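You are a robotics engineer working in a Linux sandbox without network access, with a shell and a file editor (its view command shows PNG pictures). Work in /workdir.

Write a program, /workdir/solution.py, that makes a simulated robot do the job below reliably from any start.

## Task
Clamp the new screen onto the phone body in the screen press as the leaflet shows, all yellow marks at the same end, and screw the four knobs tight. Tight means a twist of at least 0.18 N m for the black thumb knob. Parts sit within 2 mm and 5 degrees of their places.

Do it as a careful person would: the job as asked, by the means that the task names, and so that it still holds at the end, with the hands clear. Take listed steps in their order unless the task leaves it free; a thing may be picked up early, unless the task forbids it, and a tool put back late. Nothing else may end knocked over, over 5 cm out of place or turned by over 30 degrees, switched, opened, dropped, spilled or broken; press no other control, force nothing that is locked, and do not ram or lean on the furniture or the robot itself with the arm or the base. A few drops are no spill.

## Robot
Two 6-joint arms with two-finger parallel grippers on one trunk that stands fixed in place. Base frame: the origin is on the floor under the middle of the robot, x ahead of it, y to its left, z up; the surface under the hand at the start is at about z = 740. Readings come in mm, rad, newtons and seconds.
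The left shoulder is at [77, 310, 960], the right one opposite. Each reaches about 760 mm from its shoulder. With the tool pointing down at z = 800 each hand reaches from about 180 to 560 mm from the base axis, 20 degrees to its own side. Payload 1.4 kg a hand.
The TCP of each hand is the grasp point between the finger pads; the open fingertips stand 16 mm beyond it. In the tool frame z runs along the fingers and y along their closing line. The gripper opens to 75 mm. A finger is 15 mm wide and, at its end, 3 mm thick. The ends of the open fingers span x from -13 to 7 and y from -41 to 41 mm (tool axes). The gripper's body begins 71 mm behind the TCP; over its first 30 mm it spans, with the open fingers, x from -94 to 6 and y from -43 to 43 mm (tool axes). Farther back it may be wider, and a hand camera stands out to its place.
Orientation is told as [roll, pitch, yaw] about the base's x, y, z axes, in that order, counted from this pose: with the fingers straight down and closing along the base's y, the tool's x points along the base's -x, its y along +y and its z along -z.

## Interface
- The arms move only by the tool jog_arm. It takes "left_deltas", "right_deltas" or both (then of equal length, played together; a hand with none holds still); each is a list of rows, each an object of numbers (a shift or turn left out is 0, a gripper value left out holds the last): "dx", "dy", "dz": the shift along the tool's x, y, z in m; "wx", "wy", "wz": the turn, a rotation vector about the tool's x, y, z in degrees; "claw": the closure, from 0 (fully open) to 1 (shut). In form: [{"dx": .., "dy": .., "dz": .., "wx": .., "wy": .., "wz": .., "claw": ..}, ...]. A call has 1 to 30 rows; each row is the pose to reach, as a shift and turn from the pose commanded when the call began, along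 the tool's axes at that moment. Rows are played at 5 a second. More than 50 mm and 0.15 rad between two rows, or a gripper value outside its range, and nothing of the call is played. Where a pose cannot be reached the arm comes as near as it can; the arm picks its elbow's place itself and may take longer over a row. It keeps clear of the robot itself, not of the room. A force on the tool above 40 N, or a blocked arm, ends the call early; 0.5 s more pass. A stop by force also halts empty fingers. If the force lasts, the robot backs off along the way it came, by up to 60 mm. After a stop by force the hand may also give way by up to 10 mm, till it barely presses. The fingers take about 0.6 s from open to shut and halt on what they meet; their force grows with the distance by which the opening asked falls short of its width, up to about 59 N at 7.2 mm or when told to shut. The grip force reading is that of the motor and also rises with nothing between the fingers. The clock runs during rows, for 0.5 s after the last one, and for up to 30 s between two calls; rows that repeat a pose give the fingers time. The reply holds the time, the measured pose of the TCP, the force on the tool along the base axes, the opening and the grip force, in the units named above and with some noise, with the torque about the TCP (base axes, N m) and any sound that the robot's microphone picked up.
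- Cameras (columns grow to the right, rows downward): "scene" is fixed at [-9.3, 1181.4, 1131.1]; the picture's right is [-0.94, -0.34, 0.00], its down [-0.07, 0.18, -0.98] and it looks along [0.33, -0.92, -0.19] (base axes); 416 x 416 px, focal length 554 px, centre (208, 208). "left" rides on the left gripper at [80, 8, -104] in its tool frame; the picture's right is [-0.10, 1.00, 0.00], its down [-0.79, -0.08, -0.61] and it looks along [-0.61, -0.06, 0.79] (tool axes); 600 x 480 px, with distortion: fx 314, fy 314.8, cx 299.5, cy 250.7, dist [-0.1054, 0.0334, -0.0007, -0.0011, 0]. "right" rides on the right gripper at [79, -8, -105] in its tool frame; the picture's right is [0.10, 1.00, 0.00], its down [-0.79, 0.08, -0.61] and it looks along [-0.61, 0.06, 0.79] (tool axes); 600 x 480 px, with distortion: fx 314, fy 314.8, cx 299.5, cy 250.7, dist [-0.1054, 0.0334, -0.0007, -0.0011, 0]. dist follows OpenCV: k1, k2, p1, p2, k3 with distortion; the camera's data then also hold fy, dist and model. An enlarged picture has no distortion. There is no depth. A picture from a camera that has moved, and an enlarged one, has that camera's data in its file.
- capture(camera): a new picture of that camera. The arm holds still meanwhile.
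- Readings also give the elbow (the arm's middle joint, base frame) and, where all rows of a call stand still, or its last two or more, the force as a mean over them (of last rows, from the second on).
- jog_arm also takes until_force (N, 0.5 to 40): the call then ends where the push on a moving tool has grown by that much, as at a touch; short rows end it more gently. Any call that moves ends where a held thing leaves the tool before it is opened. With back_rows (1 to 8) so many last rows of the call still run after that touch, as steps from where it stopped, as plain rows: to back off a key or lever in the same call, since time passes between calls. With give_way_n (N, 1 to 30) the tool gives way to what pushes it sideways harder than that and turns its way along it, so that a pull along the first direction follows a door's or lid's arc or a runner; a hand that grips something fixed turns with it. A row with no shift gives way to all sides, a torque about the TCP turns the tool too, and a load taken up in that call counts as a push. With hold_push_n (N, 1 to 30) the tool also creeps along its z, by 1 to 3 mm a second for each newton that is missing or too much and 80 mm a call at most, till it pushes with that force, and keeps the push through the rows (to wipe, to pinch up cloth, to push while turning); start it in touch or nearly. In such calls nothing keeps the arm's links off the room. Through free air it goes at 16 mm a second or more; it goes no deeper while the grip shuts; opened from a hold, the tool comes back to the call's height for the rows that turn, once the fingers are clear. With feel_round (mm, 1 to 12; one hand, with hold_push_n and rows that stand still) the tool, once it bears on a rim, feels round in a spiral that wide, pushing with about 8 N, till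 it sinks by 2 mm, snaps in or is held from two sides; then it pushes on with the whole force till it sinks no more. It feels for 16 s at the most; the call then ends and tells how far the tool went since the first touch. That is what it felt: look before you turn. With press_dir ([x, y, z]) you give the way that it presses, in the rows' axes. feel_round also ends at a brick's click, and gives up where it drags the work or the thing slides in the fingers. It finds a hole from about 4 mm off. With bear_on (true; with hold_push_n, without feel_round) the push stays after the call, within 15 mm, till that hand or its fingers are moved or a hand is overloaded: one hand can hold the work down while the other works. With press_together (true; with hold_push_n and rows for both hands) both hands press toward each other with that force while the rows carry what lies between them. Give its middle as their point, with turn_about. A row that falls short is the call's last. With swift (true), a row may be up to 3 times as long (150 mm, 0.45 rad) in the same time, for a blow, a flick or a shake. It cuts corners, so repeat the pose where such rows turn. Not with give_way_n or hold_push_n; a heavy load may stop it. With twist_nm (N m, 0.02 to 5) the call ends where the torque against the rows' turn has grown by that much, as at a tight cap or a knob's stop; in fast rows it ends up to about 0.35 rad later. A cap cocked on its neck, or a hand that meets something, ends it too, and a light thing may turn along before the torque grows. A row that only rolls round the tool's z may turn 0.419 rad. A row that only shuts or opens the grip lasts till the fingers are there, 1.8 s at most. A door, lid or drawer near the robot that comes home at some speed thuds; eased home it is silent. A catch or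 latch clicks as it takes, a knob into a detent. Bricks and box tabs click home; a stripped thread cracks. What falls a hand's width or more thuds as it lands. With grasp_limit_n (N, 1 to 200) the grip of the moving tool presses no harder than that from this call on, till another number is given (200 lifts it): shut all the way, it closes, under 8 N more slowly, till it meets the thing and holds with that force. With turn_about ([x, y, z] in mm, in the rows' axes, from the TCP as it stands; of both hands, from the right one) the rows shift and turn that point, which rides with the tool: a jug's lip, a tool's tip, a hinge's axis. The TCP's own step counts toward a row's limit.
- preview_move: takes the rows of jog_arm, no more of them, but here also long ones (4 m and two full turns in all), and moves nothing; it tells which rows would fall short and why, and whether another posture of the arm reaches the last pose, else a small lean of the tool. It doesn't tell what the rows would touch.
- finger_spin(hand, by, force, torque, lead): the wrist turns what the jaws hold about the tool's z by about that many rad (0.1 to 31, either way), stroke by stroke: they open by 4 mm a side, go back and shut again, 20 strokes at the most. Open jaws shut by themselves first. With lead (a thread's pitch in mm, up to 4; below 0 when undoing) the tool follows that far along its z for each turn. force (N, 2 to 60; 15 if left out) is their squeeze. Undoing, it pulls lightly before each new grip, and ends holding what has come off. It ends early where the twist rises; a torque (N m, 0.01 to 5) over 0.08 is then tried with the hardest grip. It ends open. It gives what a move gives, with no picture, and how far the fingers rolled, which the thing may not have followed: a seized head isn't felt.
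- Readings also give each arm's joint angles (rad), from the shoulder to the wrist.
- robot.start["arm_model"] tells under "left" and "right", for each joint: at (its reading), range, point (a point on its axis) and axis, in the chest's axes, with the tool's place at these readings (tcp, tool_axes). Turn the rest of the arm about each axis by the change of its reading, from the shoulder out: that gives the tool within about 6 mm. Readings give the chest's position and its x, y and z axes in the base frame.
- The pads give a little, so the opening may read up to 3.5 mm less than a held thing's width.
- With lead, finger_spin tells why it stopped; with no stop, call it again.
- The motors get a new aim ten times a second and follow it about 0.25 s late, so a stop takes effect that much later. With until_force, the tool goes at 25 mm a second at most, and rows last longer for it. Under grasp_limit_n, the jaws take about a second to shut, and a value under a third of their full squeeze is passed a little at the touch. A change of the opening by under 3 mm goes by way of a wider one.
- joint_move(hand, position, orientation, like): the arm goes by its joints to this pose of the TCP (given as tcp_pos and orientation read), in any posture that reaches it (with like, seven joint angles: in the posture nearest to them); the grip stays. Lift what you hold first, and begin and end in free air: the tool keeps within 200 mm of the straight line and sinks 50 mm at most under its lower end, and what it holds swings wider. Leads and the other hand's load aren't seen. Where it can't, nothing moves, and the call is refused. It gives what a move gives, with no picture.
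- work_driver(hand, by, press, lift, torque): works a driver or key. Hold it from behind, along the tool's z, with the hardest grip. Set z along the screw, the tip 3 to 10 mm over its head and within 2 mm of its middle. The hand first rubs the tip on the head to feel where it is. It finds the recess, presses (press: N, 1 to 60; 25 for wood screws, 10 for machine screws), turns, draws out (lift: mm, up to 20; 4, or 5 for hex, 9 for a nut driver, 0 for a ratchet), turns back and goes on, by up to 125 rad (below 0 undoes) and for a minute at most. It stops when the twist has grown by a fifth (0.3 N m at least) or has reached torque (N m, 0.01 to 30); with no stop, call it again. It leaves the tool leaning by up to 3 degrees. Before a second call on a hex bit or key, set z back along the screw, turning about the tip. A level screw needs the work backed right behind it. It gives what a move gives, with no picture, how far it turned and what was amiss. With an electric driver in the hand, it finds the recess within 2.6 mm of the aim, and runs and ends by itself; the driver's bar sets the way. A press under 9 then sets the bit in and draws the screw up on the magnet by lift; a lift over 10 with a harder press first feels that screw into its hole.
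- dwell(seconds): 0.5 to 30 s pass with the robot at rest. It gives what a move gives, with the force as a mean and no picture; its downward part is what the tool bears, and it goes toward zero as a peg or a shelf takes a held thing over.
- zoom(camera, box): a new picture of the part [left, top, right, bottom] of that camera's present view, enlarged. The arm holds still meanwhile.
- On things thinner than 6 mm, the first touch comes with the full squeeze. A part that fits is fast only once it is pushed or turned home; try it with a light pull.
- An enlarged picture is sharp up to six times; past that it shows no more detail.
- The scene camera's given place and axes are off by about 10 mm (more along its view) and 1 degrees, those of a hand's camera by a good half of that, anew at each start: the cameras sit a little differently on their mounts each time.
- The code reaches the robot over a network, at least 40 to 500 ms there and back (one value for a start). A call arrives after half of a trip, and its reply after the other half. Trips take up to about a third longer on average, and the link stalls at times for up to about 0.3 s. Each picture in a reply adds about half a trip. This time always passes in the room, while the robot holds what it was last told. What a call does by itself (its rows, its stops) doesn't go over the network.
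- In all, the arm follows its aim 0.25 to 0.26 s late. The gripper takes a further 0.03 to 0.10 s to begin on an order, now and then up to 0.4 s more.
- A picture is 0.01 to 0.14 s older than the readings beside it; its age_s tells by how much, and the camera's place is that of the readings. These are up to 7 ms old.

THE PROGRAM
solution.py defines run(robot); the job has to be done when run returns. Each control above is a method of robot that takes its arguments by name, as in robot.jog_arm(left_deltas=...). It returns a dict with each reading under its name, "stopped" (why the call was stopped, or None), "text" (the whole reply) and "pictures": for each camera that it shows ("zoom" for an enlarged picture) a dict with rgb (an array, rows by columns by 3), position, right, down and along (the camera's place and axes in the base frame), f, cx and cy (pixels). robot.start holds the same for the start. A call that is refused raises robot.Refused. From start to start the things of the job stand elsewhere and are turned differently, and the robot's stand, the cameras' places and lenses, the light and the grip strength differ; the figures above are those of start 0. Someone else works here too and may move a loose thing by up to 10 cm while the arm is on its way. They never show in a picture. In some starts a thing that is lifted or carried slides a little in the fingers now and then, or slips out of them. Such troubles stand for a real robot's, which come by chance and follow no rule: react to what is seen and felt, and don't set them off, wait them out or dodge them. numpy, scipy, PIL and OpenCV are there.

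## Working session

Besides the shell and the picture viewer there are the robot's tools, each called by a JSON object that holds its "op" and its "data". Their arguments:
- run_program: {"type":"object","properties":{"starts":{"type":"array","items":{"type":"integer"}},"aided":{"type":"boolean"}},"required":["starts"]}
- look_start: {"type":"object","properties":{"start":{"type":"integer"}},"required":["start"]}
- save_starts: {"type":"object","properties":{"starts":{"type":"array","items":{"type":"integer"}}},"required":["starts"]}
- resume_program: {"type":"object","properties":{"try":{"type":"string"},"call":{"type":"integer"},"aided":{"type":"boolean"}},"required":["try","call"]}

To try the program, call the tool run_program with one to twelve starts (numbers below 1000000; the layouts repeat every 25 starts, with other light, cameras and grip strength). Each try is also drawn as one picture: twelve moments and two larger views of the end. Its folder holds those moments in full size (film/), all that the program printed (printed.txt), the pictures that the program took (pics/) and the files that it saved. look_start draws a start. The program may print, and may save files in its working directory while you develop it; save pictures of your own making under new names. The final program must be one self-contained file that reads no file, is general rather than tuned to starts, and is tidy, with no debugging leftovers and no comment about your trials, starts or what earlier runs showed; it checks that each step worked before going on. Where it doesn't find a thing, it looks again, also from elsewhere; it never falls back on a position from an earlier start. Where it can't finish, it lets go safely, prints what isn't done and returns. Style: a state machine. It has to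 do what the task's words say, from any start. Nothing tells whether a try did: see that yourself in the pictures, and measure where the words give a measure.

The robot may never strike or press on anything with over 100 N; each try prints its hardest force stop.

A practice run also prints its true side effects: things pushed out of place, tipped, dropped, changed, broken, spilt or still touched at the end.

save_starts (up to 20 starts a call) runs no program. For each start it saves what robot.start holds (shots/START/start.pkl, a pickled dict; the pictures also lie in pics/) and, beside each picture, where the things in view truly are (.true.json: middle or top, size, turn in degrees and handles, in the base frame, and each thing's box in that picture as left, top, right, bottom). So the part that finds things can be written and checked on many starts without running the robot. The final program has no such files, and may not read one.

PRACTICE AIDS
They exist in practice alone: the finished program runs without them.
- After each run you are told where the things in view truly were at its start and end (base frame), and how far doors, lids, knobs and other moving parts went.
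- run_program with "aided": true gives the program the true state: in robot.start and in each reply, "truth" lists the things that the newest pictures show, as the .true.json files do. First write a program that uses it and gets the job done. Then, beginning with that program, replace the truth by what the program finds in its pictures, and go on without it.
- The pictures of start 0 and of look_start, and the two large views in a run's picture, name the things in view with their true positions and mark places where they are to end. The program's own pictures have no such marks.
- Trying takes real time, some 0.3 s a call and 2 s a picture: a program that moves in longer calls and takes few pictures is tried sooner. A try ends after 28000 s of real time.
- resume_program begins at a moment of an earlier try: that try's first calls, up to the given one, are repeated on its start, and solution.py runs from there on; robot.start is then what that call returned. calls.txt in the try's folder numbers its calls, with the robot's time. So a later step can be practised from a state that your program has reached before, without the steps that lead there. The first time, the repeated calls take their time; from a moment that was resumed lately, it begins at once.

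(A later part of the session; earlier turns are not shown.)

```bash
cd /workdir && cat src/60_plan.py; cat tools/ed.py; cat tools/b.sh; cat exp/f1.py exp/cap.py
```

```text
# ---------------------------------------------------------------- planning

FIRST_TURN = 60 * DEG       # with which a knob takes its thread
SPIN_GAP, STROKE_STEP = 42, 8 * DEG
AMPLE_ROOM = 5
LEANS = np.r_[-36:42:3, 42:53:1.5] * DEG
EASY_LEANS = (-36 * DEG, 42 * DEG)      # between these the camera keeps well off the ground
WEDGE = np.array([np.sin(WEDGE_LEAN), 0, np.cos(WEDGE_LEAN)])       # a finger's middle line, in tool axes
EASEL = np.array([(BOARD_HALF[0] + 32 + 0.45 * z, y, z) for y in range(-220, 221, 20) for z in range(-20, 220, 20)])
BOARD_RIM = np.vstack([np.linspace(side * BOARD_HALF * start, side * BOARD_HALF, count)
                       for side in (1, -1) for start, count in (((1, -1), 160), ((-1, 1), 70))]) @ np.eye(2, 3) + EZ * (BOARD_Z - PRESS_Z)
SHARED_SPOTS = np.array(list(product(range(280, 480, 15), range(-100, 200, 20), [0.0])))


@dataclass
class Grasp:
    arm: Arm
    tip: np.ndarray         # the fingertips' pose on the part
    joints: np.ndarray
    grip: np.ndarray        # the part's pose from the fingertips once they have shut
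    width: float            # of the part between the fingers
    depth: float            # how far the fingertips reach below the point that they take
    cost: float
    on_ground: bool         # whether the fingers go down until they touch
    gap: float = FULL_GAP
    room: float = None      # how far the hand keeps off other things
    taken: np.ndarray = None    # the grip as it was last known for sure
    seat: np.ndarray = None     # where the part goes in the press; None if it is to be set down anew
    goal: np.ndarray = None     # the joints that take it there


def tips_around(point, turn, z):
    """The pose of fingertips that reach down to z and have the point in the middle of their pads."""
    heel_below = max(-turn[2] @ HEEL, 0)
    middle_line, point = turn @ WEDGE, point + turn[:, 0] * heel_below
    return pose(point + middle_line * (z + heel_below - point[2]) / middle_line[2], turn)


def settled(kind, grip):
    """The grip as the shutting fingers leave it: the part lies midway between them and square to them."""
    if kind.round:
        across = unit(EY - grip[1, 2] * grip[:3, 2])
    else:
        across = max((side * axis for axis in grip[:3, 1:3].T for side in (1, -1)), key=lambda axis: axis[1])
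    turn = unit(np.cross(across, EY)) * np.arccos(min(across[1], 1))
    middle = apply(grip, kind.middle)
    grip = moved(turned_about(grip, middle, turn), -middle[1] * EY)
    return turned_over(kind, grip) if grip[2, 2] > 0 and kind in (BAR, COLLAR) else grip


def turned_over(kind, frame):
    return frame @ pose(EZ * kind.height, rot(EX * np.pi))


def hand_for(kind, frame, grip, yaw):
    """The fingertips' pose that holds the part at the frame; a round part is turned so that the hand has this yaw."""
    tip = frame @ inverse(grip)
    return turned_about(tip, frame[:3, 3], EZ * (yaw - yaw_of(tip))) if kind.round else tip


def around(points, centre, radius=220):
    return points[norm((points - centre)[:, :2]) < radius]


def yaw_of(tip):
    return heading(np.cross(tip[:3, 1], EZ))


class Bench:
    """What is known to stand where, and the ways of handling a part among it."""

    def __init__(self):
        self.shape = PressShape()
        self.press = self.board = None
        self.loose = []
        self.mistaken = []          # what was taken for a loose part and turned out not to be one
        self.failed_tips = []       # the fingertips' poses in grasps that did not work out

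    def slabs(self):
        """The board, the press and its stack: a frame, half the length and width, and the height of the top for each."""
        slabs = [(self.board, BOARD_HALF, BOARD_Z), (self.press, (self.shape.length / 2, self.shape.width / 2), PRESS_Z)]
        return slabs + [(self.press @ part.frame, (part.kind.length / 2, part.kind.width / 2),
                         PRESS_Z + part.kind.seat_z + part.kind.height) for part in self.shape.seated if not part.kind.round]

    def ground_z(self, points, margin=0.0):
        """The height of the table or the highest slab under the points, each slab grown by the margin."""
        return np.max([np.where(np.all(abs(apply(inverse(frame), points)[..., :2]) < np.add(half, margin), -1), top, TABLE_Z)
                       for frame, half, top in self.slabs()], 0)

    def blockers(self, part):
        """The solids that may hide a loose part from a camera, but for those that it lies on."""
        posts = [(self.press @ pose(stud), (9, 9), PRESS_Z + STUD_TOP) for stud in STUDS]
        solids = [Solid.box((-x, x), (-y, y), (-60, top - frame[2, 3])).at(frame) for frame, (x, y), top in self.slabs() + posts]
        return [solid for solid in solids if solid.distance(part.middle - EZ * part.kind.height) > 0]

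    def is_seated(self, part, within):
        """Whether what was taken for a loose part is one that already sits in the press."""
        alike = [other for other in self.shape.seated if other.kind is part.kind or other.kind.flat and part.kind.flat]
        return any(norm(apply(self.press, other.middle) - part.middle) < within for other in alike)

    def free_seats(self, kind):
        taken = [part.frame[:2, 3] for part in self.shape.seated if part.kind is kind]
        return [seat for seat in kind.seats if all(norm(seat[:2, 3] - place) > 10 for place in taken)]

    def seats_under(self, part):
        """The free seats that a loose part seems to have dropped into, the right way round."""
        kind, frame = part.kind, inverse(self.press) @ part.frame
        if tilt_of(frame) > 5 * DEG or kind in MARKED and frame[0, 0] < 0:
            return []
        return [seat for seat in self.free_seats(kind) if norm(seat[:3, 3] + EZ * kind.seat_z - frame[:3, 3]) < 6]

    def press_rims(self, above=0.0):
        points = apply(self.press, np.vstack([self.shape.rims, *(part.rims for part in self.shape.seated)]))
        return points[points[:, 2] > above]

    def obstacles(self, but=None):
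        return np.vstack([self.press_rims(), apply(self.board, EASEL), apply(self.board, BOARD_RIM),
                          *(part.rims for part in self.loose if part is not but and part.score > SURE)])

    def room(self, tip, gap, obstacles):
        """How far the hand keeps off the obstacles, and its bulk off the ground."""
        bulk = apply(tip, hand_corners(gap)[-2:])
        distances = [(bulk[..., 2] - min(self.ground_z(bulk, 30).max(), BOARD_Z)).min() - 4]
        obstacles = obstacles[obstacles[:, 2] > min(tip[2, 3], apply(tip, HEEL)[2]) + 1.5]
        if len(obstacles):
            distances += [solid.distance(apply(inverse(tip), obstacles)).min() for solid in hand_solids(gap)]
        return min(distances)

    def failures_near(self, tip):
        return sum(norm(difference(tip, other) * np.repeat([1, 40], 3)) < 16 for other in self.failed_tips)

    def grasps(self, arm, part, leans=LEANS):
        """The ways in which the arm reaches the part, neighbours aside."""
        kind, frame, top = part.kind, part.frame, part.rims[:, 2].max()
        if kind.round and abs(frame[2, 2]) > np.cos(20 * DEG):
            yaws = np.arange(0, 2 * np.pi, 15 * DEG)
        else:
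            yaws = heading(frame[:3, 2 if kind.round else 0]) + np.array([0, np.pi])
        offsets = (0,) if kind.round else (0, -5, 5, -20, 20, -35, 35, -48, 48) if kind.flat else (0, -12, 12, -24, 24)
        for yaw, offset in product(yaws, offsets):
            point = apply(frame, kind.middle + offset * EX)
            sweep = point + np.outer([-1, 0, 1], toward(yaw + np.pi / 2)) * (kind.width / 2 + 10)
            ground = np.r_[self.ground_z(sweep, 6), self.ground_z(sweep, -6)]
            z = max(ground.max(), point[2] - max(kind.middle[2] + 2.5, 0 if kind.flat else kind.width / 2))
            if z > point[2] + 2:
                continue
            drift = swing_slope(arm.sign, point) * (z - top)        # of the fingers, while they pass the part
            for lean in leans:
                tip = tips_around(point, tool_rotation(yaw, lean), z)
                tip = moved(tip, tip[:3, 1] * (tip[:3, 1] @ drift) / 2)
                joints = arm.posture(tip)
                if joints is not None and trunk_room(tip) > 12:
                    cost = (strain(joints) + (offset / 25) ** 2 + abs(lean - WEDGE_LEAN) + 0.3 * joints[5] ** 2
                            + max(lean - EASY_LEANS[1] + 3 * DEG, 0) / (2 * DEG) + np.ptp(ground) / 4 + (tip[2, 3] - z) / 3
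                            + max(3 - trunk_room(tip) / 10, 0) + 2 * self.failures_near(tip))
                    grip = settled(kind, inverse(tip) @ frame)
                    yield Grasp(arm, tip, joints, grip, np.ptp(kind.rims @ grip[1, :3]), point[2] - z, cost, z < ground.max() + 2)

    def room_for(self, grasp, part, others):
        """Gives the grasp the opening with which the fingers best swing down past the part and its neighbours."""
        if grasp.room is None:
            heights = np.linspace(grasp.tip[2, 3], part.rims[:, 2].max(), 3)
            tips = [forward(grasp.arm.sign, grasp.arm.at_height(grasp.joints, z)) for z in heights]
            grasp.room = -np.inf
            for gap in np.minimum(part.kind.width + np.array([26, 40, 14]), FULL_GAP):
                if grasp.room <= AMPLE_ROOM:
                    room = min(min(self.room(tip, gap, others), self.room(tip, gap, part.rims) + 2) for tip in tips)
                    if room > grasp.room:
                        grasp.room, grasp.gap = room, gap
        return grasp.room

    def to_seat(self, arm, part, grip):
        """The best free seat for a part that is held so: cost, seat and the joints at its entry."""
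        kind, options = part.kind, []
        for seat, end in product(self.free_seats(kind), (0,) if kind.round or kind in MARKED else (0, np.pi)):
            seat = moved(seat, turn=EZ * end)
            entry = self.press @ moved(seat, EZ * kind.entry_z)
            tip = hand_for(kind, entry, grip, bearing(arm.sign, entry[:3, 3]) + FIRST_TURN / 2 * (kind is KNOB))
            joints, tilt = nearest_joints(arm.sign, tip, entry[:3, 3], (10 if kind is BAR else 2) * DEG)
            home = moved(tip, EZ * (kind.seat_z - kind.entry_z))
            if joints is not None and self.room(home, kind.width + 6, self.press_rims(home[2, 3] + 8)) > 3:
                options.append((strain(joints) + tilt / DEG - seat[0, 3] / 60, seat, joints))
        return min(options, key=lambda option: option[0], default=None)

    def direct(self, arm, part):
        """The grasps with which the arm can take the part, under the eye of its camera, straight to a seat; best first."""
        grasps, known, blockers = [], {}, self.blockers(part)
        for grasp in self.grasps(arm, part, LEANS[LEANS <= EASY_LEANS[1]]):
            key = (grasp.grip[:3, 2:] * [40, 0.5]).round().astype(int).tobytes(), part.kind.round or grasp.grip[1, 1] > 0
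            if key not in known:
                known[key] = self.to_seat(arm, part, grasp.grip)
            if known[key] is not None:
                hidden = 1 - in_sight(part.rims[::5], apply(grasp.tip, arm.mount[:3, 3]), blockers).mean()
                cost, grasp.seat, grasp.goal = known[key]
                grasp.cost += cost + 2 * hidden
                if hidden < 0.4:
                    grasps.append(grasp)
        return sorted(grasps, key=lambda grasp: grasp.cost)

    def indirect(self, arms, part):
        """The grasps with which the part can be set down anew, first those that leave it upright."""
        grasps = [grasp for arm in arms for grasp in self.grasps(arm, part)]
        for grasp in grasps:
            upright_at = np.arctan2(-grasp.grip[0, 2], -grasp.grip[2, 2])
            grasp.cost += abs(upright_at - np.clip(upright_at, *EASY_LEANS)) / (3 * DEG)
        return sorted(grasps, key=lambda grasp: grasp.cost)

    def free_spots(self, part, tip, grip):
        """Poses, turned like `tip`, that set the held part down on level ground and clear of everything."""
        lying = Part(part.kind, pose(rotation=tip[:3, :3]) @ grip)
        rims, solid = lying.rims, Solid.around(lying.rims)
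        needed = np.vstack([rims, circle(part.kind.width / 2 + 20, lying.middle, 8)[0]])
        ground = np.hstack([self.ground_z(needed[::2] + SHARED_SPOTS[:, None], margin) for margin in (10, -10)])
        short_of_risers = apply(inverse(self.board), rims + SHARED_SPOTS[:, None])[..., 0].max(1) < -15
        others = self.obstacles(part)
        for index in np.nonzero((np.ptp(ground, axis=1) == 0) & (ground[:, 0] < PRESS_Z) & short_of_risers)[0]:
            spot = SHARED_SPOTS[index] + EZ * (ground[index, 0] - min(rims[:, 2].min(), tip[2, :3] @ HEEL, 0))
            level_with = around(others, spot, part.kind.length / 2 + 70) * [1, 1, 0] - SHARED_SPOTS[index] + EZ * lying.middle[2]
            space = solid.distance(level_with).min(initial=45)
            if space > 12:
                yield norm(spot[:2] - [360, 20]) / 150 + (45 - space) / 10, pose(spot, tip[:3, :3])

    def to_ground(self, arm, part, grip, then):
        """The joints that set the held part down as upright as can be, and if upright within reach of the arm `then`."""
        kind = part.kind
        turns = [rot(EX * roll) @ tool_rotation(0, lean) for roll in (0, -36 * DEG, 36 * DEG)
                 for lean in np.arange(*EASY_LEANS, DEG / 2)]
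        turn = max(turns, key=lambda turn: turn[2] @ grip[:3, 2])
        upright = turn[2] @ grip[:3, 2] > np.cos(10 * DEG)
        options = []
        for yaw in np.arange(0, 2 * np.pi, 20 * DEG):
            for cost, tip in self.free_spots(part, pose(rotation=rot(EZ * yaw) @ turn), grip):
                joints = joints_for(arm.sign, tip)
                if joints is not None and trunk_room(tip) > 25 and not self.failures_near(tip):
                    cost += strain(joints) + 0.3 * wrap(yaw) ** 2 + 3 * norm(swing_slope(then.sign, tip[:3, 3]))
                    options.append((cost, tip, joints, yaw))
        options.sort(key=lambda option: option[0])
        others, clear, tried = self.obstacles(part), [], set()
        for _, tip, joints, yaw in options:
            if yaw not in tried and self.room(tip, round(kind.width + 14), others) > 6:
                placed = Part(kind, tip @ grip)
                near = around(others, placed.middle)
                if not upright or any(self.room_for(grasp, placed, near) > 3 for grasp in self.direct(then, placed)[:12]):
                    return joints
                clear.append(joints)
                tried.add(yaw)
        return clear[0] if clear else None

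    def plan(self, left, right, part):
        """How to go on with the part: straight to its seat if the left arm can, else to where it then can."""
        others = around(self.obstacles(part), part.middle)
        direct = self.direct(left, part)
        indirect = [] if direct and part.set_downs > 1 else self.indirect((left, right), part)
        choices = [*product((direct, indirect), (AMPLE_ROOM, 2)), *product([direct + indirect], (-1, -4, -8, -15))]
        return next((grasp for grasps, least in choices for grasp in grasps if self.room_for(grasp, part, others) > least), None)

    def stroke(self, arm, knob):
        """The longest clockwise path of the hand around a seated knob, as joint angles."""
        centre = apply(self.press, knob.frame[:3, 3] * [1, 1, 0] + EZ * (STUD_TOP + 5))
        obstacles = around(self.obstacles(), centre)
        obstacles = obstacles[norm((obstacles - centre)[:, :2]) > KNOB.width]

        def side(sign, lean, least_elbow):
            for yaw in bearing(arm.sign, centre) + sign * np.arange(0.5, 9) * STROKE_STEP:
                tip = tips_around(centre, tool_rotation(yaw, lean), centre[2] - 10)
                joints = joints_for(arm.sign, tip)
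                if joints is None or joints[2] < least_elbow or strain(joints) > 1 or self.room(tip, SPIN_GAP, obstacles) < 5:
                    return
                yield joints

        best = []
        for least_elbow in (1.05, 0.9, 0.7):
            for lean in np.arange(18, 38, 3) * DEG:
                path = list(side(1, lean, least_elbow))[::-1] + list(side(-1, lean, least_elbow))
                best = path if len(path) > len(best) else best
            if len(best) > 8:
                break
        return best


def sub(f,a,b,c=1):
    s=open(f).read(); assert a in s,(f,a); open(f,'w').write(s.replace(a,b,c))
def between(f,a,b,new):
    s=open(f).read(); i=s.index(a); j=s.index(b,i) if b else len(s); open(f,'w').write(s[:i]+new+s[j:])
H,G,K,S,V,A,P,J=('/workdir/src/%s.py'%n for n in '00_head 10_geom 20_kin 30_shapes 40_vision 50_arm 60_plan 70_job'.split())
#!/bin/bash
cd /workdir; cat src/*.py dev/log.py "$@" > solution.py; python3 -m py_compile solution.py
def truth(word=None, near=None):
    T = ROBOT.last.get('truth') or []
    T = [t for t in T if word in t['name']]
    if near is not None: T = sorted(T, key=lambda t: norm(np.subtract(t['centre'], near)))[:1]
    return T
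WORD = {'red pad': 'silicone', 'phone body': 'phone', 'screen': 'black screen', 'press plate': 'padded', 'clamp bar': 'bar', 'collar': 'collar', 'knob': 'knob'}
def trel(kind, near, seat):
    b, t = truth('base'), truth(WORD[kind.name], near)
    if not b or not t: return None
    B = level((*b[0]['centre'][:2], 760), (b[0]['yaw'] + 90) * DEG)
    return (apply(inverse(B), t[0]['centre']) - seat[:3, 3] * [1, 1, 0] - EZ * kind.height / 2).round(1).tolist(), t[0]['yaw'], t[0].get('tilt'), 'base', b[0]['centre'][:2], b[0]['yaw']
_sw = Job.sight_work
def _sw2(s):
    _sw(s); f = inverse(s.bench.press) @ s.arm.tip @ s.grasp.grip
    P('   REL', _sys._getframe(1).f_code.co_name, f[:3, 3] - s.grasp.seat[:3, 3], 'axis', f[:2, 2] / DEG, 'grip', s.grasp.grip[:3, 3], 'true', trel(s.part.kind, s.arm.tip[:3, 3], s.grasp.seat))
Job.sight_work = _sw2
_st = Job.is_stuck
def _st2(s):
    t = trel(s.part.kind, s.arm.tip[:3, 3], s.grasp.seat) if s.grasp.seat is not None else None
    r = _st(s); P('   STUCK', r, t); return r
Job.is_stuck = _st2
_tk = Job.turn_knob
def _tk2(s, knob, commands):
    z = knob.frame[2, 3]; r = _tk(s, knob, commands)
    P('   TURN gap', s.arm.gap, 'deg %.0f' % ((z - knob.frame[2, 3]) * 360), 'Tz', s.arm.torque[2], 'z %.2f' % knob.frame[2, 3], trel(KNOB, s.arm.tip[:3, 3], knob.frame))
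    return r
Job.turn_knob = _tk2
MOST_SECONDS = 3600
```

```bash
cd /workdir && cat src/30_shapes.py; cat tools/t.sh
```

```text
# ---------------------------------------------------------------- the things' shapes

TABLE_Z, BOARD_Z, RISER_Z, PRESS_Z = 740.0, 748.0, 755.0, 760.0
BOARD_HALF = np.array([135.0, 320.0])
CLEAR_OF_WALL = 625.0       # so far to the right of the board's middle the room is free
STUDS = np.array([(33, -47, 0), (33, 47, 0), (-33, -47, 0), (-33, 47, 0)], float)   # press frame: x to the yellow band
PINS = np.array([(50, 33, 0), (50, -33, 0), (-50, 33, 0), (-50, -33, 0), (65.5, 0, 0), (-65.5, 0, 0)], float)
STUD_TOP, PIN_TOP, POST_RADIUS = 50.0, 24.0, 3.0
THREAD_START, THREAD_PITCH = 47.7, 1.0

# How the colour (red, green, blue) changes on leaving a thing across its outline.
ANY, LIGHTER, DARKER = (0, 0, 0), (0.58, 0.58, 0.58), (-0.58, -0.58, -0.58)
LESS_RED, LESS_BLUE, LESS_PURPLE, LESS_YELLOW = (-0.7, 0.7, 0), (0.7, 0, -0.7), (0, 0.8, -0.6), (-0.4, -0.4, 0.8)


def edge_rows(points, along, outward, change):
    """Edge samples, one to a row: point, direction of the edge, outward direction, change of colour."""
    return np.hstack([np.broadcast_to(np.asarray(column, float), np.shape(points))
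                      for column in (points, along, outward, change)])


def straight_edge(start, end, outward, change, count):
    return edge_rows(np.linspace(start, end, count), unit(np.subtract(end, start)), outward, change)


def circle(radius, centre=(0, 0, 0), count=40):
    """An outline: points and their outward normals."""
    normals = np.array([toward(angle) for angle in np.arange(count) * 2 * np.pi / count])
    return centre + radius * normals, normals


def rounded_rectangle(length, width, radius, centre=(0, 0, 0)):
    inner = np.array([length / 2 - radius, width / 2 - radius, 0])
    corners = inner * np.array([(1, -1, 0), (1, 1, 0), (-1, 1, 0), (-1, -1, 0), (1, -1, 0)])
    points, normals = [], []
    for side, (start, end) in enumerate(zip(corners, corners[1:])):
        straight = np.linspace(start, end, int(2.5 * np.sqrt(norm(end - start))))
        points += [*straight, end, end, end]
        normals += [toward((side + part) * np.pi / 2) for part in [0] * len(straight) + [0.25, 0.5, 0.75]]
    return centre + np.array(points) + radius * np.array(normals), np.array(normals)


class Prism:
    """A convex outline drawn out along z. Marks are outlines on its faces, creases the edges between seen faces."""

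    def __init__(self, outline, bottom, top, change, marks=(), creases=True):
        (self.points, self.normals), self.bottom, self.top = outline, bottom, top
        self.change, self.marks, self.creases = change, marks, creases
        self.solid = Solid.around(np.vstack([self.points + EZ * bottom, self.points + EZ * top]))

    def edges(self, eye):
        facing = ((eye - self.points) * self.normals).sum(1)
        rows = []
        for z, up in ((self.top, 1), (self.bottom, -1)):
            face_seen = up * (eye[2] - z) > 0
            rim = edge_rows(self.points + EZ * z, np.cross(EZ, self.normals), self.normals + up * EZ, self.change)
            if face_seen:
                rim[facing > 0, 9:] = ANY
                rows += [edge_rows(points + EZ * z, np.cross(EZ, normals), normals, change)
                         for (points, normals), change in self.marks]
            rows.append(rim[face_seen | (facing > 0) if self.creases else face_seen ^ (facing > 0)])
        inset = 0.15 * (self.top - self.bottom)
        for index in np.nonzero((facing > 0) != np.roll(facing > 0, 1))[0]:
            index -= abs(facing[index - 1]) < abs(facing[index])
            foot = self.points[index]
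            rows.append(straight_edge(foot + EZ * (self.bottom + inset), foot + EZ * (self.top - inset),
                                      self.normals[index], self.change, int(4 * inset)))
        return np.vstack(rows)


@dataclass(eq=False)
class Kind:
    """A sort of part. Its frame lies in the middle of its underside, x along its length."""
    name: str
    length: float
    width: float
    height: float
    prisms: list
    seat_z: float
    seats: list

    @property
    def round(self):
        return self.length == self.width

    @property
    def flat(self):
        return len(self.seats) == 1

    @property
    def middle(self):
        """The middle of what the fingers take it by."""
        return EZ * (self.prisms[0].bottom + self.prisms[0].top) / 2

    @property
    def entry_z(self):
        """The height in the press at which it meets the pins or studs that guide it."""
        return PIN_TOP - 2 if self.flat else STUD_TOP

    @cached_property
    def rims(self):
        return np.vstack([prism.points + EZ * z for prism in self.prisms for z in (prism.bottom, prism.top)])

    def solids(self, frame):
        return [prism.solid.at(frame) for prism in self.prisms]

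    def edges(self, eye):
        rows = []
        for prism in self.prisms:
            own = prism.edges(eye)
            for other in self.prisms:
                if other is not prism:
                    own = own[~other.solid.hides(own[:, :3], eye, -0.2)]
            rows.append(own)
        return np.vstack(rows)


def flat_kind(name, seat_z, *prisms):
    return Kind(name, 124, 59, round(prisms[0].top), list(prisms), seat_z, [pose()])


PHONE_OUTLINE = rounded_rectangle(124, 59, 6)
PAD = flat_kind("red pad", 0, Prism(PHONE_OUTLINE, 0, 5, LESS_RED))
PHONE = flat_kind("phone body", 5,
                  Prism(PHONE_OUTLINE, 0.6, 7, LESS_PURPLE, [(rounded_rectangle(120, 55, 3), DARKER)], creases=False))
GLASS, LABEL = rounded_rectangle(122.4, 57.7, 6), rounded_rectangle(11.6, 30.2, 0.2, (45.9, 0, 0))
SCREEN = flat_kind("screen", 12, Prism(rounded_rectangle(122.7, 58, 6), 0.3, 2.8, ANY,
                                       [(GLASS, LIGHTER), (LABEL, LESS_YELLOW)], creases=False))
PLATE = flat_kind("press plate", 15, Prism(PHONE_OUTLINE, 4, 9.6, ANY),
                  Prism(rounded_rectangle(122, 57, 6), 0, 4, LIGHTER, creases=False))
BAR = Kind("clamp bar", 116, 20, 10,
           [Prism(rounded_rectangle(115.7, 19.8, 0.7), 0.5, 9.7, LESS_BLUE,
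                  [(circle(3.4, (x, 0, 0), 16), LIGHTER) for x in (-47, 47)])],
           25, [level((x, 0, 0), np.pi / 2) for x in (33, -33)])
COLLAR = Kind("collar", 16, 16, 8, [Prism(circle(8.08), 0, 8, ANY, [(circle(3.35, count=16), LIGHTER)])],
              35, [pose(stud) for stud in STUDS])
KNOB = Kind("knob", 26, 26, 15,
            [Prism(circle(12.6, count=56), 6, 14, LIGHTER, creases=False), Prism(circle(7.5), 0, 5, LESS_YELLOW)],
            43, [pose(stud) for stud in STUDS])
LEAFLET = (PAD, PHONE, SCREEN, PLATE, BAR, COLLAR, KNOB)
MARKED = (PHONE, SCREEN)        # their x points to the yellow mark
SURE, MEASURED = 0.83, 2.0      # a part that is spotted with a score above SURE is taken to be there


@dataclass(eq=False)
class Part:
    kind: Kind
    frame: np.ndarray
    score: float = 1.0
    set_downs: int = 0
    hard_steps: int = 0     # of a knob: how often it has been turned on with the twist that is asked for

    @property
    def tight(self):
        return self.hard_steps >= 4

    @property
    def middle(self):
        return apply(self.frame, self.kind.middle)

    @property
    def rims(self):
        return apply(self.frame, self.kind.rims)

    def twins_among(self, parts):
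        return [part for part in parts if part.kind is self.kind and norm(part.middle - self.middle) < 14 + self.kind.length / 10]


class PressShape:
    """The press base and the parts seated on it. Its frame lies in the middle of the top of its plate."""
    length, width, height = 176, 124, 0
    rims = np.vstack([rounded_rectangle(length, width, 3)[0]] + [
        foot + EZ * z for feet, top in ((STUDS, STUD_TOP), (PINS, PIN_TOP)) for foot in feet for z in np.arange(top, 0, -4)])

    def __init__(self):
        self.seated = []

    def edges(self, eye):
        rows = [straight_edge((x, -56, 0), (x, 56, 0), side * EX, LESS_YELLOW, 24) for x, side in ((72.15, -1), (86.35, 1))]
        for out, along, half, count in ((EY, 80 * EX, 62, 36), (-EY, 80 * EX, 62, 36), (-EX, 54 * EY, 88, 24)):
            side_seen = eye @ out > half + 8
            middle = out * (half - 0.3) - 0.4 * EZ if side_seen else out * (half + 0.1) - 0.75 * EZ
            rows.append(straight_edge(middle - along, middle + along, out, DARKER if side_seen else LIGHTER, count))
        for (out, along, half), side, flank in product(((EY, 56 * EX, 29.5), (EX, 24 * EY, 62)), (-1, 1), (-1, 1)):
            line = out * (side * half + flank * 0.5)        # the printed outline of the phone
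            rows.append(straight_edge(line - along, line + along, flank * out, DARKER, int(norm(along) / 3)))
        for feet, low, high, change in ((STUDS, 35, 48, ANY), (PINS, 6, 17, DARKER)):
            for foot in feet:
                away = unit((foot - eye) * [1, 1, 0])
                aside = np.cross(EZ, away)
                for out in (aside, -aside):
                    flank = foot + POST_RADIUS * out
                    rows.append(straight_edge(flank + low * EZ, flank + high * EZ, out, change, 8))
                if feet is STUDS:
                    brow = foot + away * (POST_RADIUS - 0.6) + STUD_TOP * EZ
                    rows.append(straight_edge(brow - 0.4 * aside, brow + 0.4 * aside, away + EZ, ANY, 5))
        rows = np.vstack(rows)
        for part in self.seated:
            for solid in part.kind.solids(part.frame):
                rows = rows[~solid.hides(rows[:, :3], eye, 0.8)]
            if part.kind is BAR:
                own = BAR.edges(apply(inverse(part.frame), eye))[::3]
                own[:, :9] = own[:, :9] @ np.kron(np.eye(3), part.frame[:3, :3].T)
                own[:, :3] += part.frame[:3, 3]
                rows = np.vstack([rows, own])
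        return rows


#!/bin/bash
# t.sh 018/0 a b [grep pattern] [width]
r=${1%/*}; s=${1#*/}
awk -F'[][ ]' -v a=$2 -v b=$3 '$2>=a && $2<=b' /workdir/runs/${r}_start$s/out.txt | grep -v "  loose\|stops so far" | grep -E "${4:-.}" | sed "s/, 'base'.*//; s/  */ /g; s/\[ /[/g; s/^\[\([0-9]*\) [0-9]*\]/\1/" | cut -c1-${5:-170}
```

```bash
cd /workdir && cat runs/023_start33/printed.txt | cut -c1-160 | uniq -c | head -30; tools/t.sh 023/33 195 300 'REL|pick|insert|hover' 200 | head -60
```

```text
      1 calls 1126 sim 1938 wall 3555 cpu 205 setbacks 41 undone 4
197 REL touch_down [-9.1 1.5 10.1] axis [11.4 0.9] grip [-15.4 0.1 19.3] true ([0.0, 0.0, 19.0], -91.0, 2
199 REL insert [-19. 5. 23.1] axis [13.6 0.3] grip [-15.3 -0.2 19.3] true ([-9.0, 4.0, 32.0], -91.0, 3
206 REL touch_down [0.3 -0.4 13.5] axis [0.4 -0.2] grip [-15.4 -0.2 19.3] true ([5.0, -2.0, 25.0], -92.0, 10
233 REL hover [1.7 -1.6 37. ] axis [-1.2 2.4] grip [-4.8 -0.6 -6.6] true ([2.0, -1.0, 37.0], -90.0, 3
235 REL hover [5.8 -2. 37.4] axis [-2.2 2.5] grip [-4.8 -0.6 -6.6] true ([6.0, -2.0, 37.0], -90.0, 4
239 REL touch_down [0.3 -0.3 24. ] axis [0.3 1.8] grip [-4.8 -0.6 -6.6] true ([0.0, 0.0, 24.0], -90.0, 2
242 REL touch_down [1.5 -0.3 23.8] axis [-0.2 1.6] grip [-5.4 -0.5 -7. ] true ([1.0, 0.0, 23.0], -90.0, 2
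248 REL touch_down [-1.5 0.6 22.7] axis [1.3 1.6] grip [-5.1 -0.6 -6.8] true ([-1.0, 1.0, 23.0], -90.0, 3
255 REL touch_down [0.8 0.2 22.5] axis [1.3 1.7] grip [-5. -0.6 -6.7] true ([1.0, 1.0, 22.0], -90.0, 3
264 REL touch_down [0.1 0.5 22. ] axis [2.3 -0. ] grip [-4.5 -0.5 -7. ] true ([0.0, 1.0, 22.0], -90.0, 2
270 REL touch_down [-0. 0.6 23.3] axis [0.8 0.1] grip [-4.8 -0.5 -7.2] true ([0.0, 1.0, 23.0], -90.0, 2
276 REL touch_down [-0.1 0.2 23. ] axis [0.7 0.3] grip [-5.4 -0.5 -7.6] true ([0.0, 0.0, 22.0], -90.0, 2
281 REL touch_down [0.6 -0.1 22.8] axis [0.8 0.3] grip [-5.3 -0.6 -7.5] true ([0.0, 0.0, 22.0], -90.0, 2
284 REL touch_down [0.9 0.1 22.8] axis [0.8 0.2] grip [-5.3 -0.5 -7.5] true ([1.0, 0.0, 22.0], -90.0, 2
291 REL touch_down [-3.5 0.1 21.6] axis [3.1 -0.3] grip [-4.4 -0.5 -7.1] true ([-3.0, 0.0, 22.0], -90.0, 3
```

```bash
cd /workdir && tools/t.sh 023/33 225 250 . 220 | head -60; echo; tools/t.sh 023/33 170 197 'REL|STATE|state|setback|SETBACK' 200 | head
```

```text
225 fit track_part press plate 0.94 117 at [547. 155.4 780. ] tilt 5 d [2. 0.6 0.6 0.1 -1.4 0.2]
227 swing tip [543.7 158. 770.9] lag [7. 25. -2. -2. -1. 1.] F [-3.7 0.8 1.8] gap 74.7
228 fit track_part press plate 0.98 123 at [546.6 156. 778.4] tilt 4 d [-0.4 0.7 -1.6 0.2 0.7 0. ]
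229 set_gap tip [543.9 157.3 771.4] lag [0. 1. 1. 0. 3. 1.] F [1.8 -0.5 1.2] gap 58.8
231 fit sight_grip press plate 0.58 76 at [540.1 158. 806.3] tilt 2 d [-0.2 -0.6 -0.2 -0.6 0. 0.8]
231 fit sight_grip press plate 0.80 107 at [539.9 158. 806.6] tilt 2 d [-0.5 -0.5 0.1 -2.1 0.1 1. ]
231 INSERT press plate [546.2 156.2 785.2]
233 fit sight_grip press plate 0.78 104 at [542.9 155.5 797.7] tilt 3 d [-0. -0. -0. -0.4 0. -0. ]
233 fit sight_press press 0.88 120 at [541.2 157. 760.6] tilt 0 d [1.4 -0.1 0.5 0. 0.1 0.3]
233 REL hover [1.7 -1.6 37. ] axis [-1.2 2.4] grip [-4.8 -0.6 -6.6] true ([2.0, -1.0, 37.0], -90.0, 3
235 fit sight_grip press plate 0.79 105 at [546.9 155.1 798. ] tilt 3 d [-0. 0. -0.1 -0.4 0.1 0. ]
235 fit sight_press press 0.85 119 at [541. 157.2 760.6] tilt 0 d [-0.2 0.2 -0.1 0.1 0.1 -0.1]
235 REL hover [5.8 -2. 37.4] axis [-2.2 2.5] grip [-4.8 -0.6 -6.6] true ([6.0, -2.0, 37.0], -90.0, 4
238 swing tip [538. 157.9 775.4] lag [3. 35. 7. -16. 1. -2.] F [-6.9 2.1 3.8] gap 58.8
239 fit sight_grip press plate 0.82 109 at [541.1 157.1 783.1] tilt 2 d [-0.1 -0. -0.1 -0.3 0.3 -0. ]
239 fit sight_press press 0.88 122 at [540.8 157.5 759. ] tilt 0 d [-0.2 0.3 0.9 0.2 0.1 -0. ]
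239 REL touch_down [0.3 -0.3 24. ] axis [0.3 1.8] grip [-4.8 -0.6 -6.6] true ([0.0, 0.0, 24.0], -90.0, 2
240 swing tip [539.1 157.5 777.7] lag [2. -48. 8. -16. 3. -1.] F [3.9 -1.4 -2.6] gap 58.8
241 swing tip [538.8 157.4 774.5] lag [3. 46. 4. -9. 2. -2.] F [1.4 -1.9 5.8] gap 58.8
242 fit sight_grip press plate 0.69 92 at [542.4 156.9 782.7] tilt 1 d [0.4 0.1 0.5 -0. -0. 0.2]
242 fit sight_grip press plate 0.81 108 at [541.8 156.8 782.2] tilt 2 d [-0.2 0. 0.1 -0.2 1.1 -0. ]
242 fit sight_press press 0.90 123 at [540.8 157.2 758.9] tilt 0 d [0.1 -0.3 -0.1 0.2 0.1 0. ]
242 REL touch_down [1.5 -0.3 23.8] axis [-0.2 1.6] grip [-5.4 -0.5 -7. ] true ([1.0, 0.0, 23.0], -90.0, 2
243 swing tip [539.7 157.2 777.4] lag [2. -45. 4. -9. 3. -1.] F [5.1 -2.6 -2.4] gap 58.8
247 swing tip [535.9 158.3 773.9] lag [3. 44. -0. -7. -1. -0.] F [-2.9 0.5 4.5] gap 58.8
248 fit sight_grip press plate 0.73 97 at [539.3 157.8 781.7] tilt 2 d [0.2 -0. 0.2 -0.1 0.9 -0.1]
248 fit sight_grip press plate 0.80 107 at [539. 157.8 781.7] tilt 2 d [-0.2 -0. 0.2 -0.2 1.3 -0.1]
248 fit sight_press press 0.86 121 at [540.7 157.4 758.9] tilt 0 d [-0.1 0.1 0. 0.2 0.1 0. ]
248 REL touch_down [-1.5 0.6 22.7] axis [1.3 1.6] grip [-5.1 -0.6 -6.8] true ([-1.0, 1.0, 23.0], -90.0, 3
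249 swing tip [536.7 157.9 776.5] lag [3. -47. 1. -8. -1. -0.] F [4.6 -1.6 -3.3] gap 58.8

189 REL hover [-4. -0.7 30.2] axis [1.2 0.7] grip [-28.1 -0.2 18. ] true ([-3.0, -2.0, 30.0], -92.0, 2
193 REL hover [2.7 -1. 35.2] axis [-0.6 1.1] grip [-28.1 0.2 18. ] true ([3.0, -2.0, 35.0], -92.0, 2
197 REL touch_down [-9.1 1.5 10.1] axis [11.4 0.9] grip [-15.4 0.1 19.3] true ([0.0, 0.0, 19.0], -91.0, 2
```

```bash
cd /workdir && cat dev/log.py | head -80
```

```text
# ======================= dev logging
import pickle as _pk, traceback as _tb, time as _time, sys as _sys, io as _io, base64 as _b64, zlib as _zl
np.set_printoptions(precision=1, suppress=True, linewidth=200)
LOG = []; OUT = []; RESUME = {}; QUIET = True
U6 = np.array([1, 1, 1, 1 / DEG, 1 / DEG, 1 / DEG])
class _Rec:
    def __init__(s, r): s._r = r; s.start = r.start; s.Refused = r.Refused; s.n = 0; s.t = 0; s.last = r.start
    def __getattr__(s, name):
        f = getattr(s._r, name)
        def call(**kw):
            try: o = f(**kw)
            finally: s.n += 1
            s.t = o.get('t', s.t); s.last = o
            for p in o.get('pictures', {}).values(): p['n'] = s.n
            LOG.append(dict(kind='call', name=name, n=s.n, kw={k: v for k, v in kw.items() if 'deltas' not in k}, o={k: v for k, v in o.items() if k != 'pictures'}))
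            if o.get('stopped'): P('   STOP', o['stopped'])
            extra = [l for l in o.get('text', '').split('\n') if l and not l.startswith(('left_', 'right_', 't:', 'chest', 'left joints', 'right joints', 'stops so far'))]
            if extra and name not in ('zoom', 'capture'): P('   TEXT', extra)
            return o
        return call
_vi = View.__init__
def _view_init(s, picture, frame, blockers=()):
    _vi(s, picture, frame, blockers); s.n = picture.get('n')
View.__init__ = _view_init
def vinfo(v): return dict(n=v.n, frame=v.frame, blockers=[b.planes for b in v.blockers])
_look = Arm.look
def _look2(s, *a, **k):
    v = _look(s, *a, **k)
    LOG.append(dict(kind='look', tag=_sys._getframe(1).f_code.co_name, state=STATE, side=s.side, angles=s.angles.copy(), command=s.command.copy(), offsets=s.offsets, mount=s.mount, read_mount=s.read_mount, gap=s.gap, **vinfo(v)))
    return v
Arm.look = _look2
_send = Arm.send
def _send2(s, *a, **k):
    r = _send(s, *a, **k)
    f = _sys._getframe(1); f = f.f_back if f.f_code.co_name == 'play' else f
    LOG.append(dict(kind='sent', tag=f.f_code.co_name, state=STATE, n=ROBOT.n, side=s.side, angles=s.angles.copy(), command=s.command.copy(), tip=s.tip, force=s.force, torque=s.torque, gap=s.gap))
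    if f.f_code.co_name in ('swing', 'lower', 'set_gap'): P('   ', f.f_code.co_name, 'tip', s.tip[:3, 3], 'lag', ((s.command - s.angles) * 1000).round(), 'F', s.force, 'gap', s.gap)
    return r
Arm.send = _send2
_locate = locate
def locate(views, shape, guesses, spread, reach, *a, **k):
    f = _locate(views, shape, guesses, spread, reach, *a, **k)
    tag = _sys._getframe(1).f_code.co_name
    LOG.append(dict(kind='fit', tag=tag, state=STATE, n=ROBOT.n, views=[vinfo(v) for v in views], shape=getattr(shape, 'name', 'press'), seated=[(p.kind.name, p.frame) for p in getattr(shape, 'seated', [])], guesses=guesses, spread=spread, reach=reach, frame=f.frame, share=f.share, count=f.count))
    g = min(guesses, key=lambda g: norm(difference(f.frame, g) * U6))
    P('    fit', tag, getattr(shape, 'name', 'press'), '%.2f' % f.share, f.count, 'at', f.frame[:3, 3], 'tilt %.0f' % (tilt_of(f.frame) / DEG), 'd', difference(f.frame, g) * U6)
    return f
ROBOT = None; STATE = None; JOB = None
def P(*a): OUT.append(' '.join(map(str, ('[%d %.0f]' % (ROBOT.n, ROBOT.t), *a))))
def PP(*a): P(*a); print(OUT[-1])
def _named(): return dict({k.name: k for k in (PAD, PHONE, SCREEN, PLATE, BAR, COLLAR, KNOB)}, robot=ROBOT, **{c.__name__: c for c in (Job, Arm, Bench, Part, Grasp, Lens, PressShape, Fit)}, **{'S' + s.name: s for s in State})
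def _freeze(o, memo):
    for k, v in _NAMED.items():
        if o is v: return ('@', k)
    if type(o).__name__ in _NAMED:
        if id(o) in memo: return ('#', id(o))
        memo[id(o)] = 1
        return ('O', id(o), type(o).__name__, [(k, _freeze(v, memo)) for k, v in vars(o).items()])
    if isinstance(o, dict): return ('D', [(_freeze(k, memo), _freeze(v, memo)) for k, v in o.items()])
    if isinstance(o, (list, tuple, set)): return ('L', type(o), [_freeze(v, memo) for v in o])
    return ('V', o)
def _thaw(t, memo):
    if t[0] == '@': return _NAMED[t[1]]
    if t[0] == '#': return memo[t[1]]
    if t[0] == 'O':
        o = memo[t[1]] = Job(ROBOT) if t[2] == 'Job' and False else object.__new__(_NAMED[t[2]])
        for k, v in t[3]: setattr(o, k, _thaw(v, memo))
        return o
    if t[0] == 'D': return {_thaw(k, memo): _thaw(v, memo) for k, v in t[1]}
    if t[0] == 'L': return t[1](_thaw(v, memo) for v in t[2])
    return t[1]
def hook(job, state): return state
def resumed(job): pass
def run(robot):
    global ROBOT, STATE, JOB, _NAMED
    ROBOT = _Rec(robot); t0 = _time.time(); _NAMED = _named()
    try:
        if RESUME and robot.start.get('t', 1) > 0:
```

```bash
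cd /workdir && cat runs/023_start41/printed.txt | cut -c1-160; tools/t.sh 023/41 100 175 'swing|PICK|SETBACK|etback|track' 200 | head -40
```

```text
calls 999 sim 2191 wall 2849 cpu 405 setbacks 41 undone 12
104 swing tip [542. 98.7 778.6] lag [0. 33. -0. -1. 3. 1.] F [-1.6 1.7 2.5] gap 57.8
116 PICK phone body [605.4 328.1 759.6]
118 fit track_part phone body 0.91 184 at [606.2 327.7 756.2] tilt 0 d [0.7 -0.4 0.4 0.2 -0.1 0.1]
120 swing tip [606.1 327.8 754.4] lag [1. 29. -1. -3. -0. -3.] F [0.4 0.1 1.8] gap 74.8
121 fit track_part phone body 0.84 170 at [606.1 327.9 755.7] tilt 0 d [-0.1 0.2 -0.5 0.1 0. 0. ]
131 swing tip [544. 98. 774.1] lag [1. 22. -8. 4. 1. -1.] F [-5.3 2.5 1.2] gap 58.0
144 PICK screen [605.1 -35.6 757. ]
147 fit track_part screen 0.81 201 at [606.4 -31.4 759.6] tilt 0 d [1.3 4.2 0.1 -0.2 0.1 0.2]
149 swing tip [570.8 -30.2 753. ] lag [3. 17. 8. -10. 2. -0.] F [-7.8 5.1 2.2] gap 75.0
150 fit track_part screen 0.86 214 at [606.2 -31.3 758.4] tilt 0 d [-0.2 0.1 -1.2 0.1 0.1 0. ]
153 SETBACK PICK the left arm stopped: stopped in row 9 (left hand): the held thing left the tool; the commanded pose is now the measured one
166 PICK screen [609.2 -38.2 756.7]
168 fit track_part screen 0.91 225 at [608.5 -35.2 756. ] tilt 0 d [-0.7 3. 0.8 -0.2 -0.1 -0. ]
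170 swing tip [612.8 -35.3 759.5] lag [-6. 36. -12. -4. 4. 1.] F [-2.2 -1.5 1.7] gap 75.0
171 swing tip [616.4 -33.9 770.8] lag [-5. -25. -11. -3. 3. 1.] F [4.1 0.8 -1.3] gap 75.0
173 swing tip [609.8 -33.4 764.2] lag [-5. 45. -13. 2. -0. 2.] F [0.7 -1.2 0.8] gap 75.0
174 swing tip [612.6 -31.6 774.2] lag [-6. -19. -13. 2. 0. 1.] F [4.6 2.2 -1.6] gap 75.0
```

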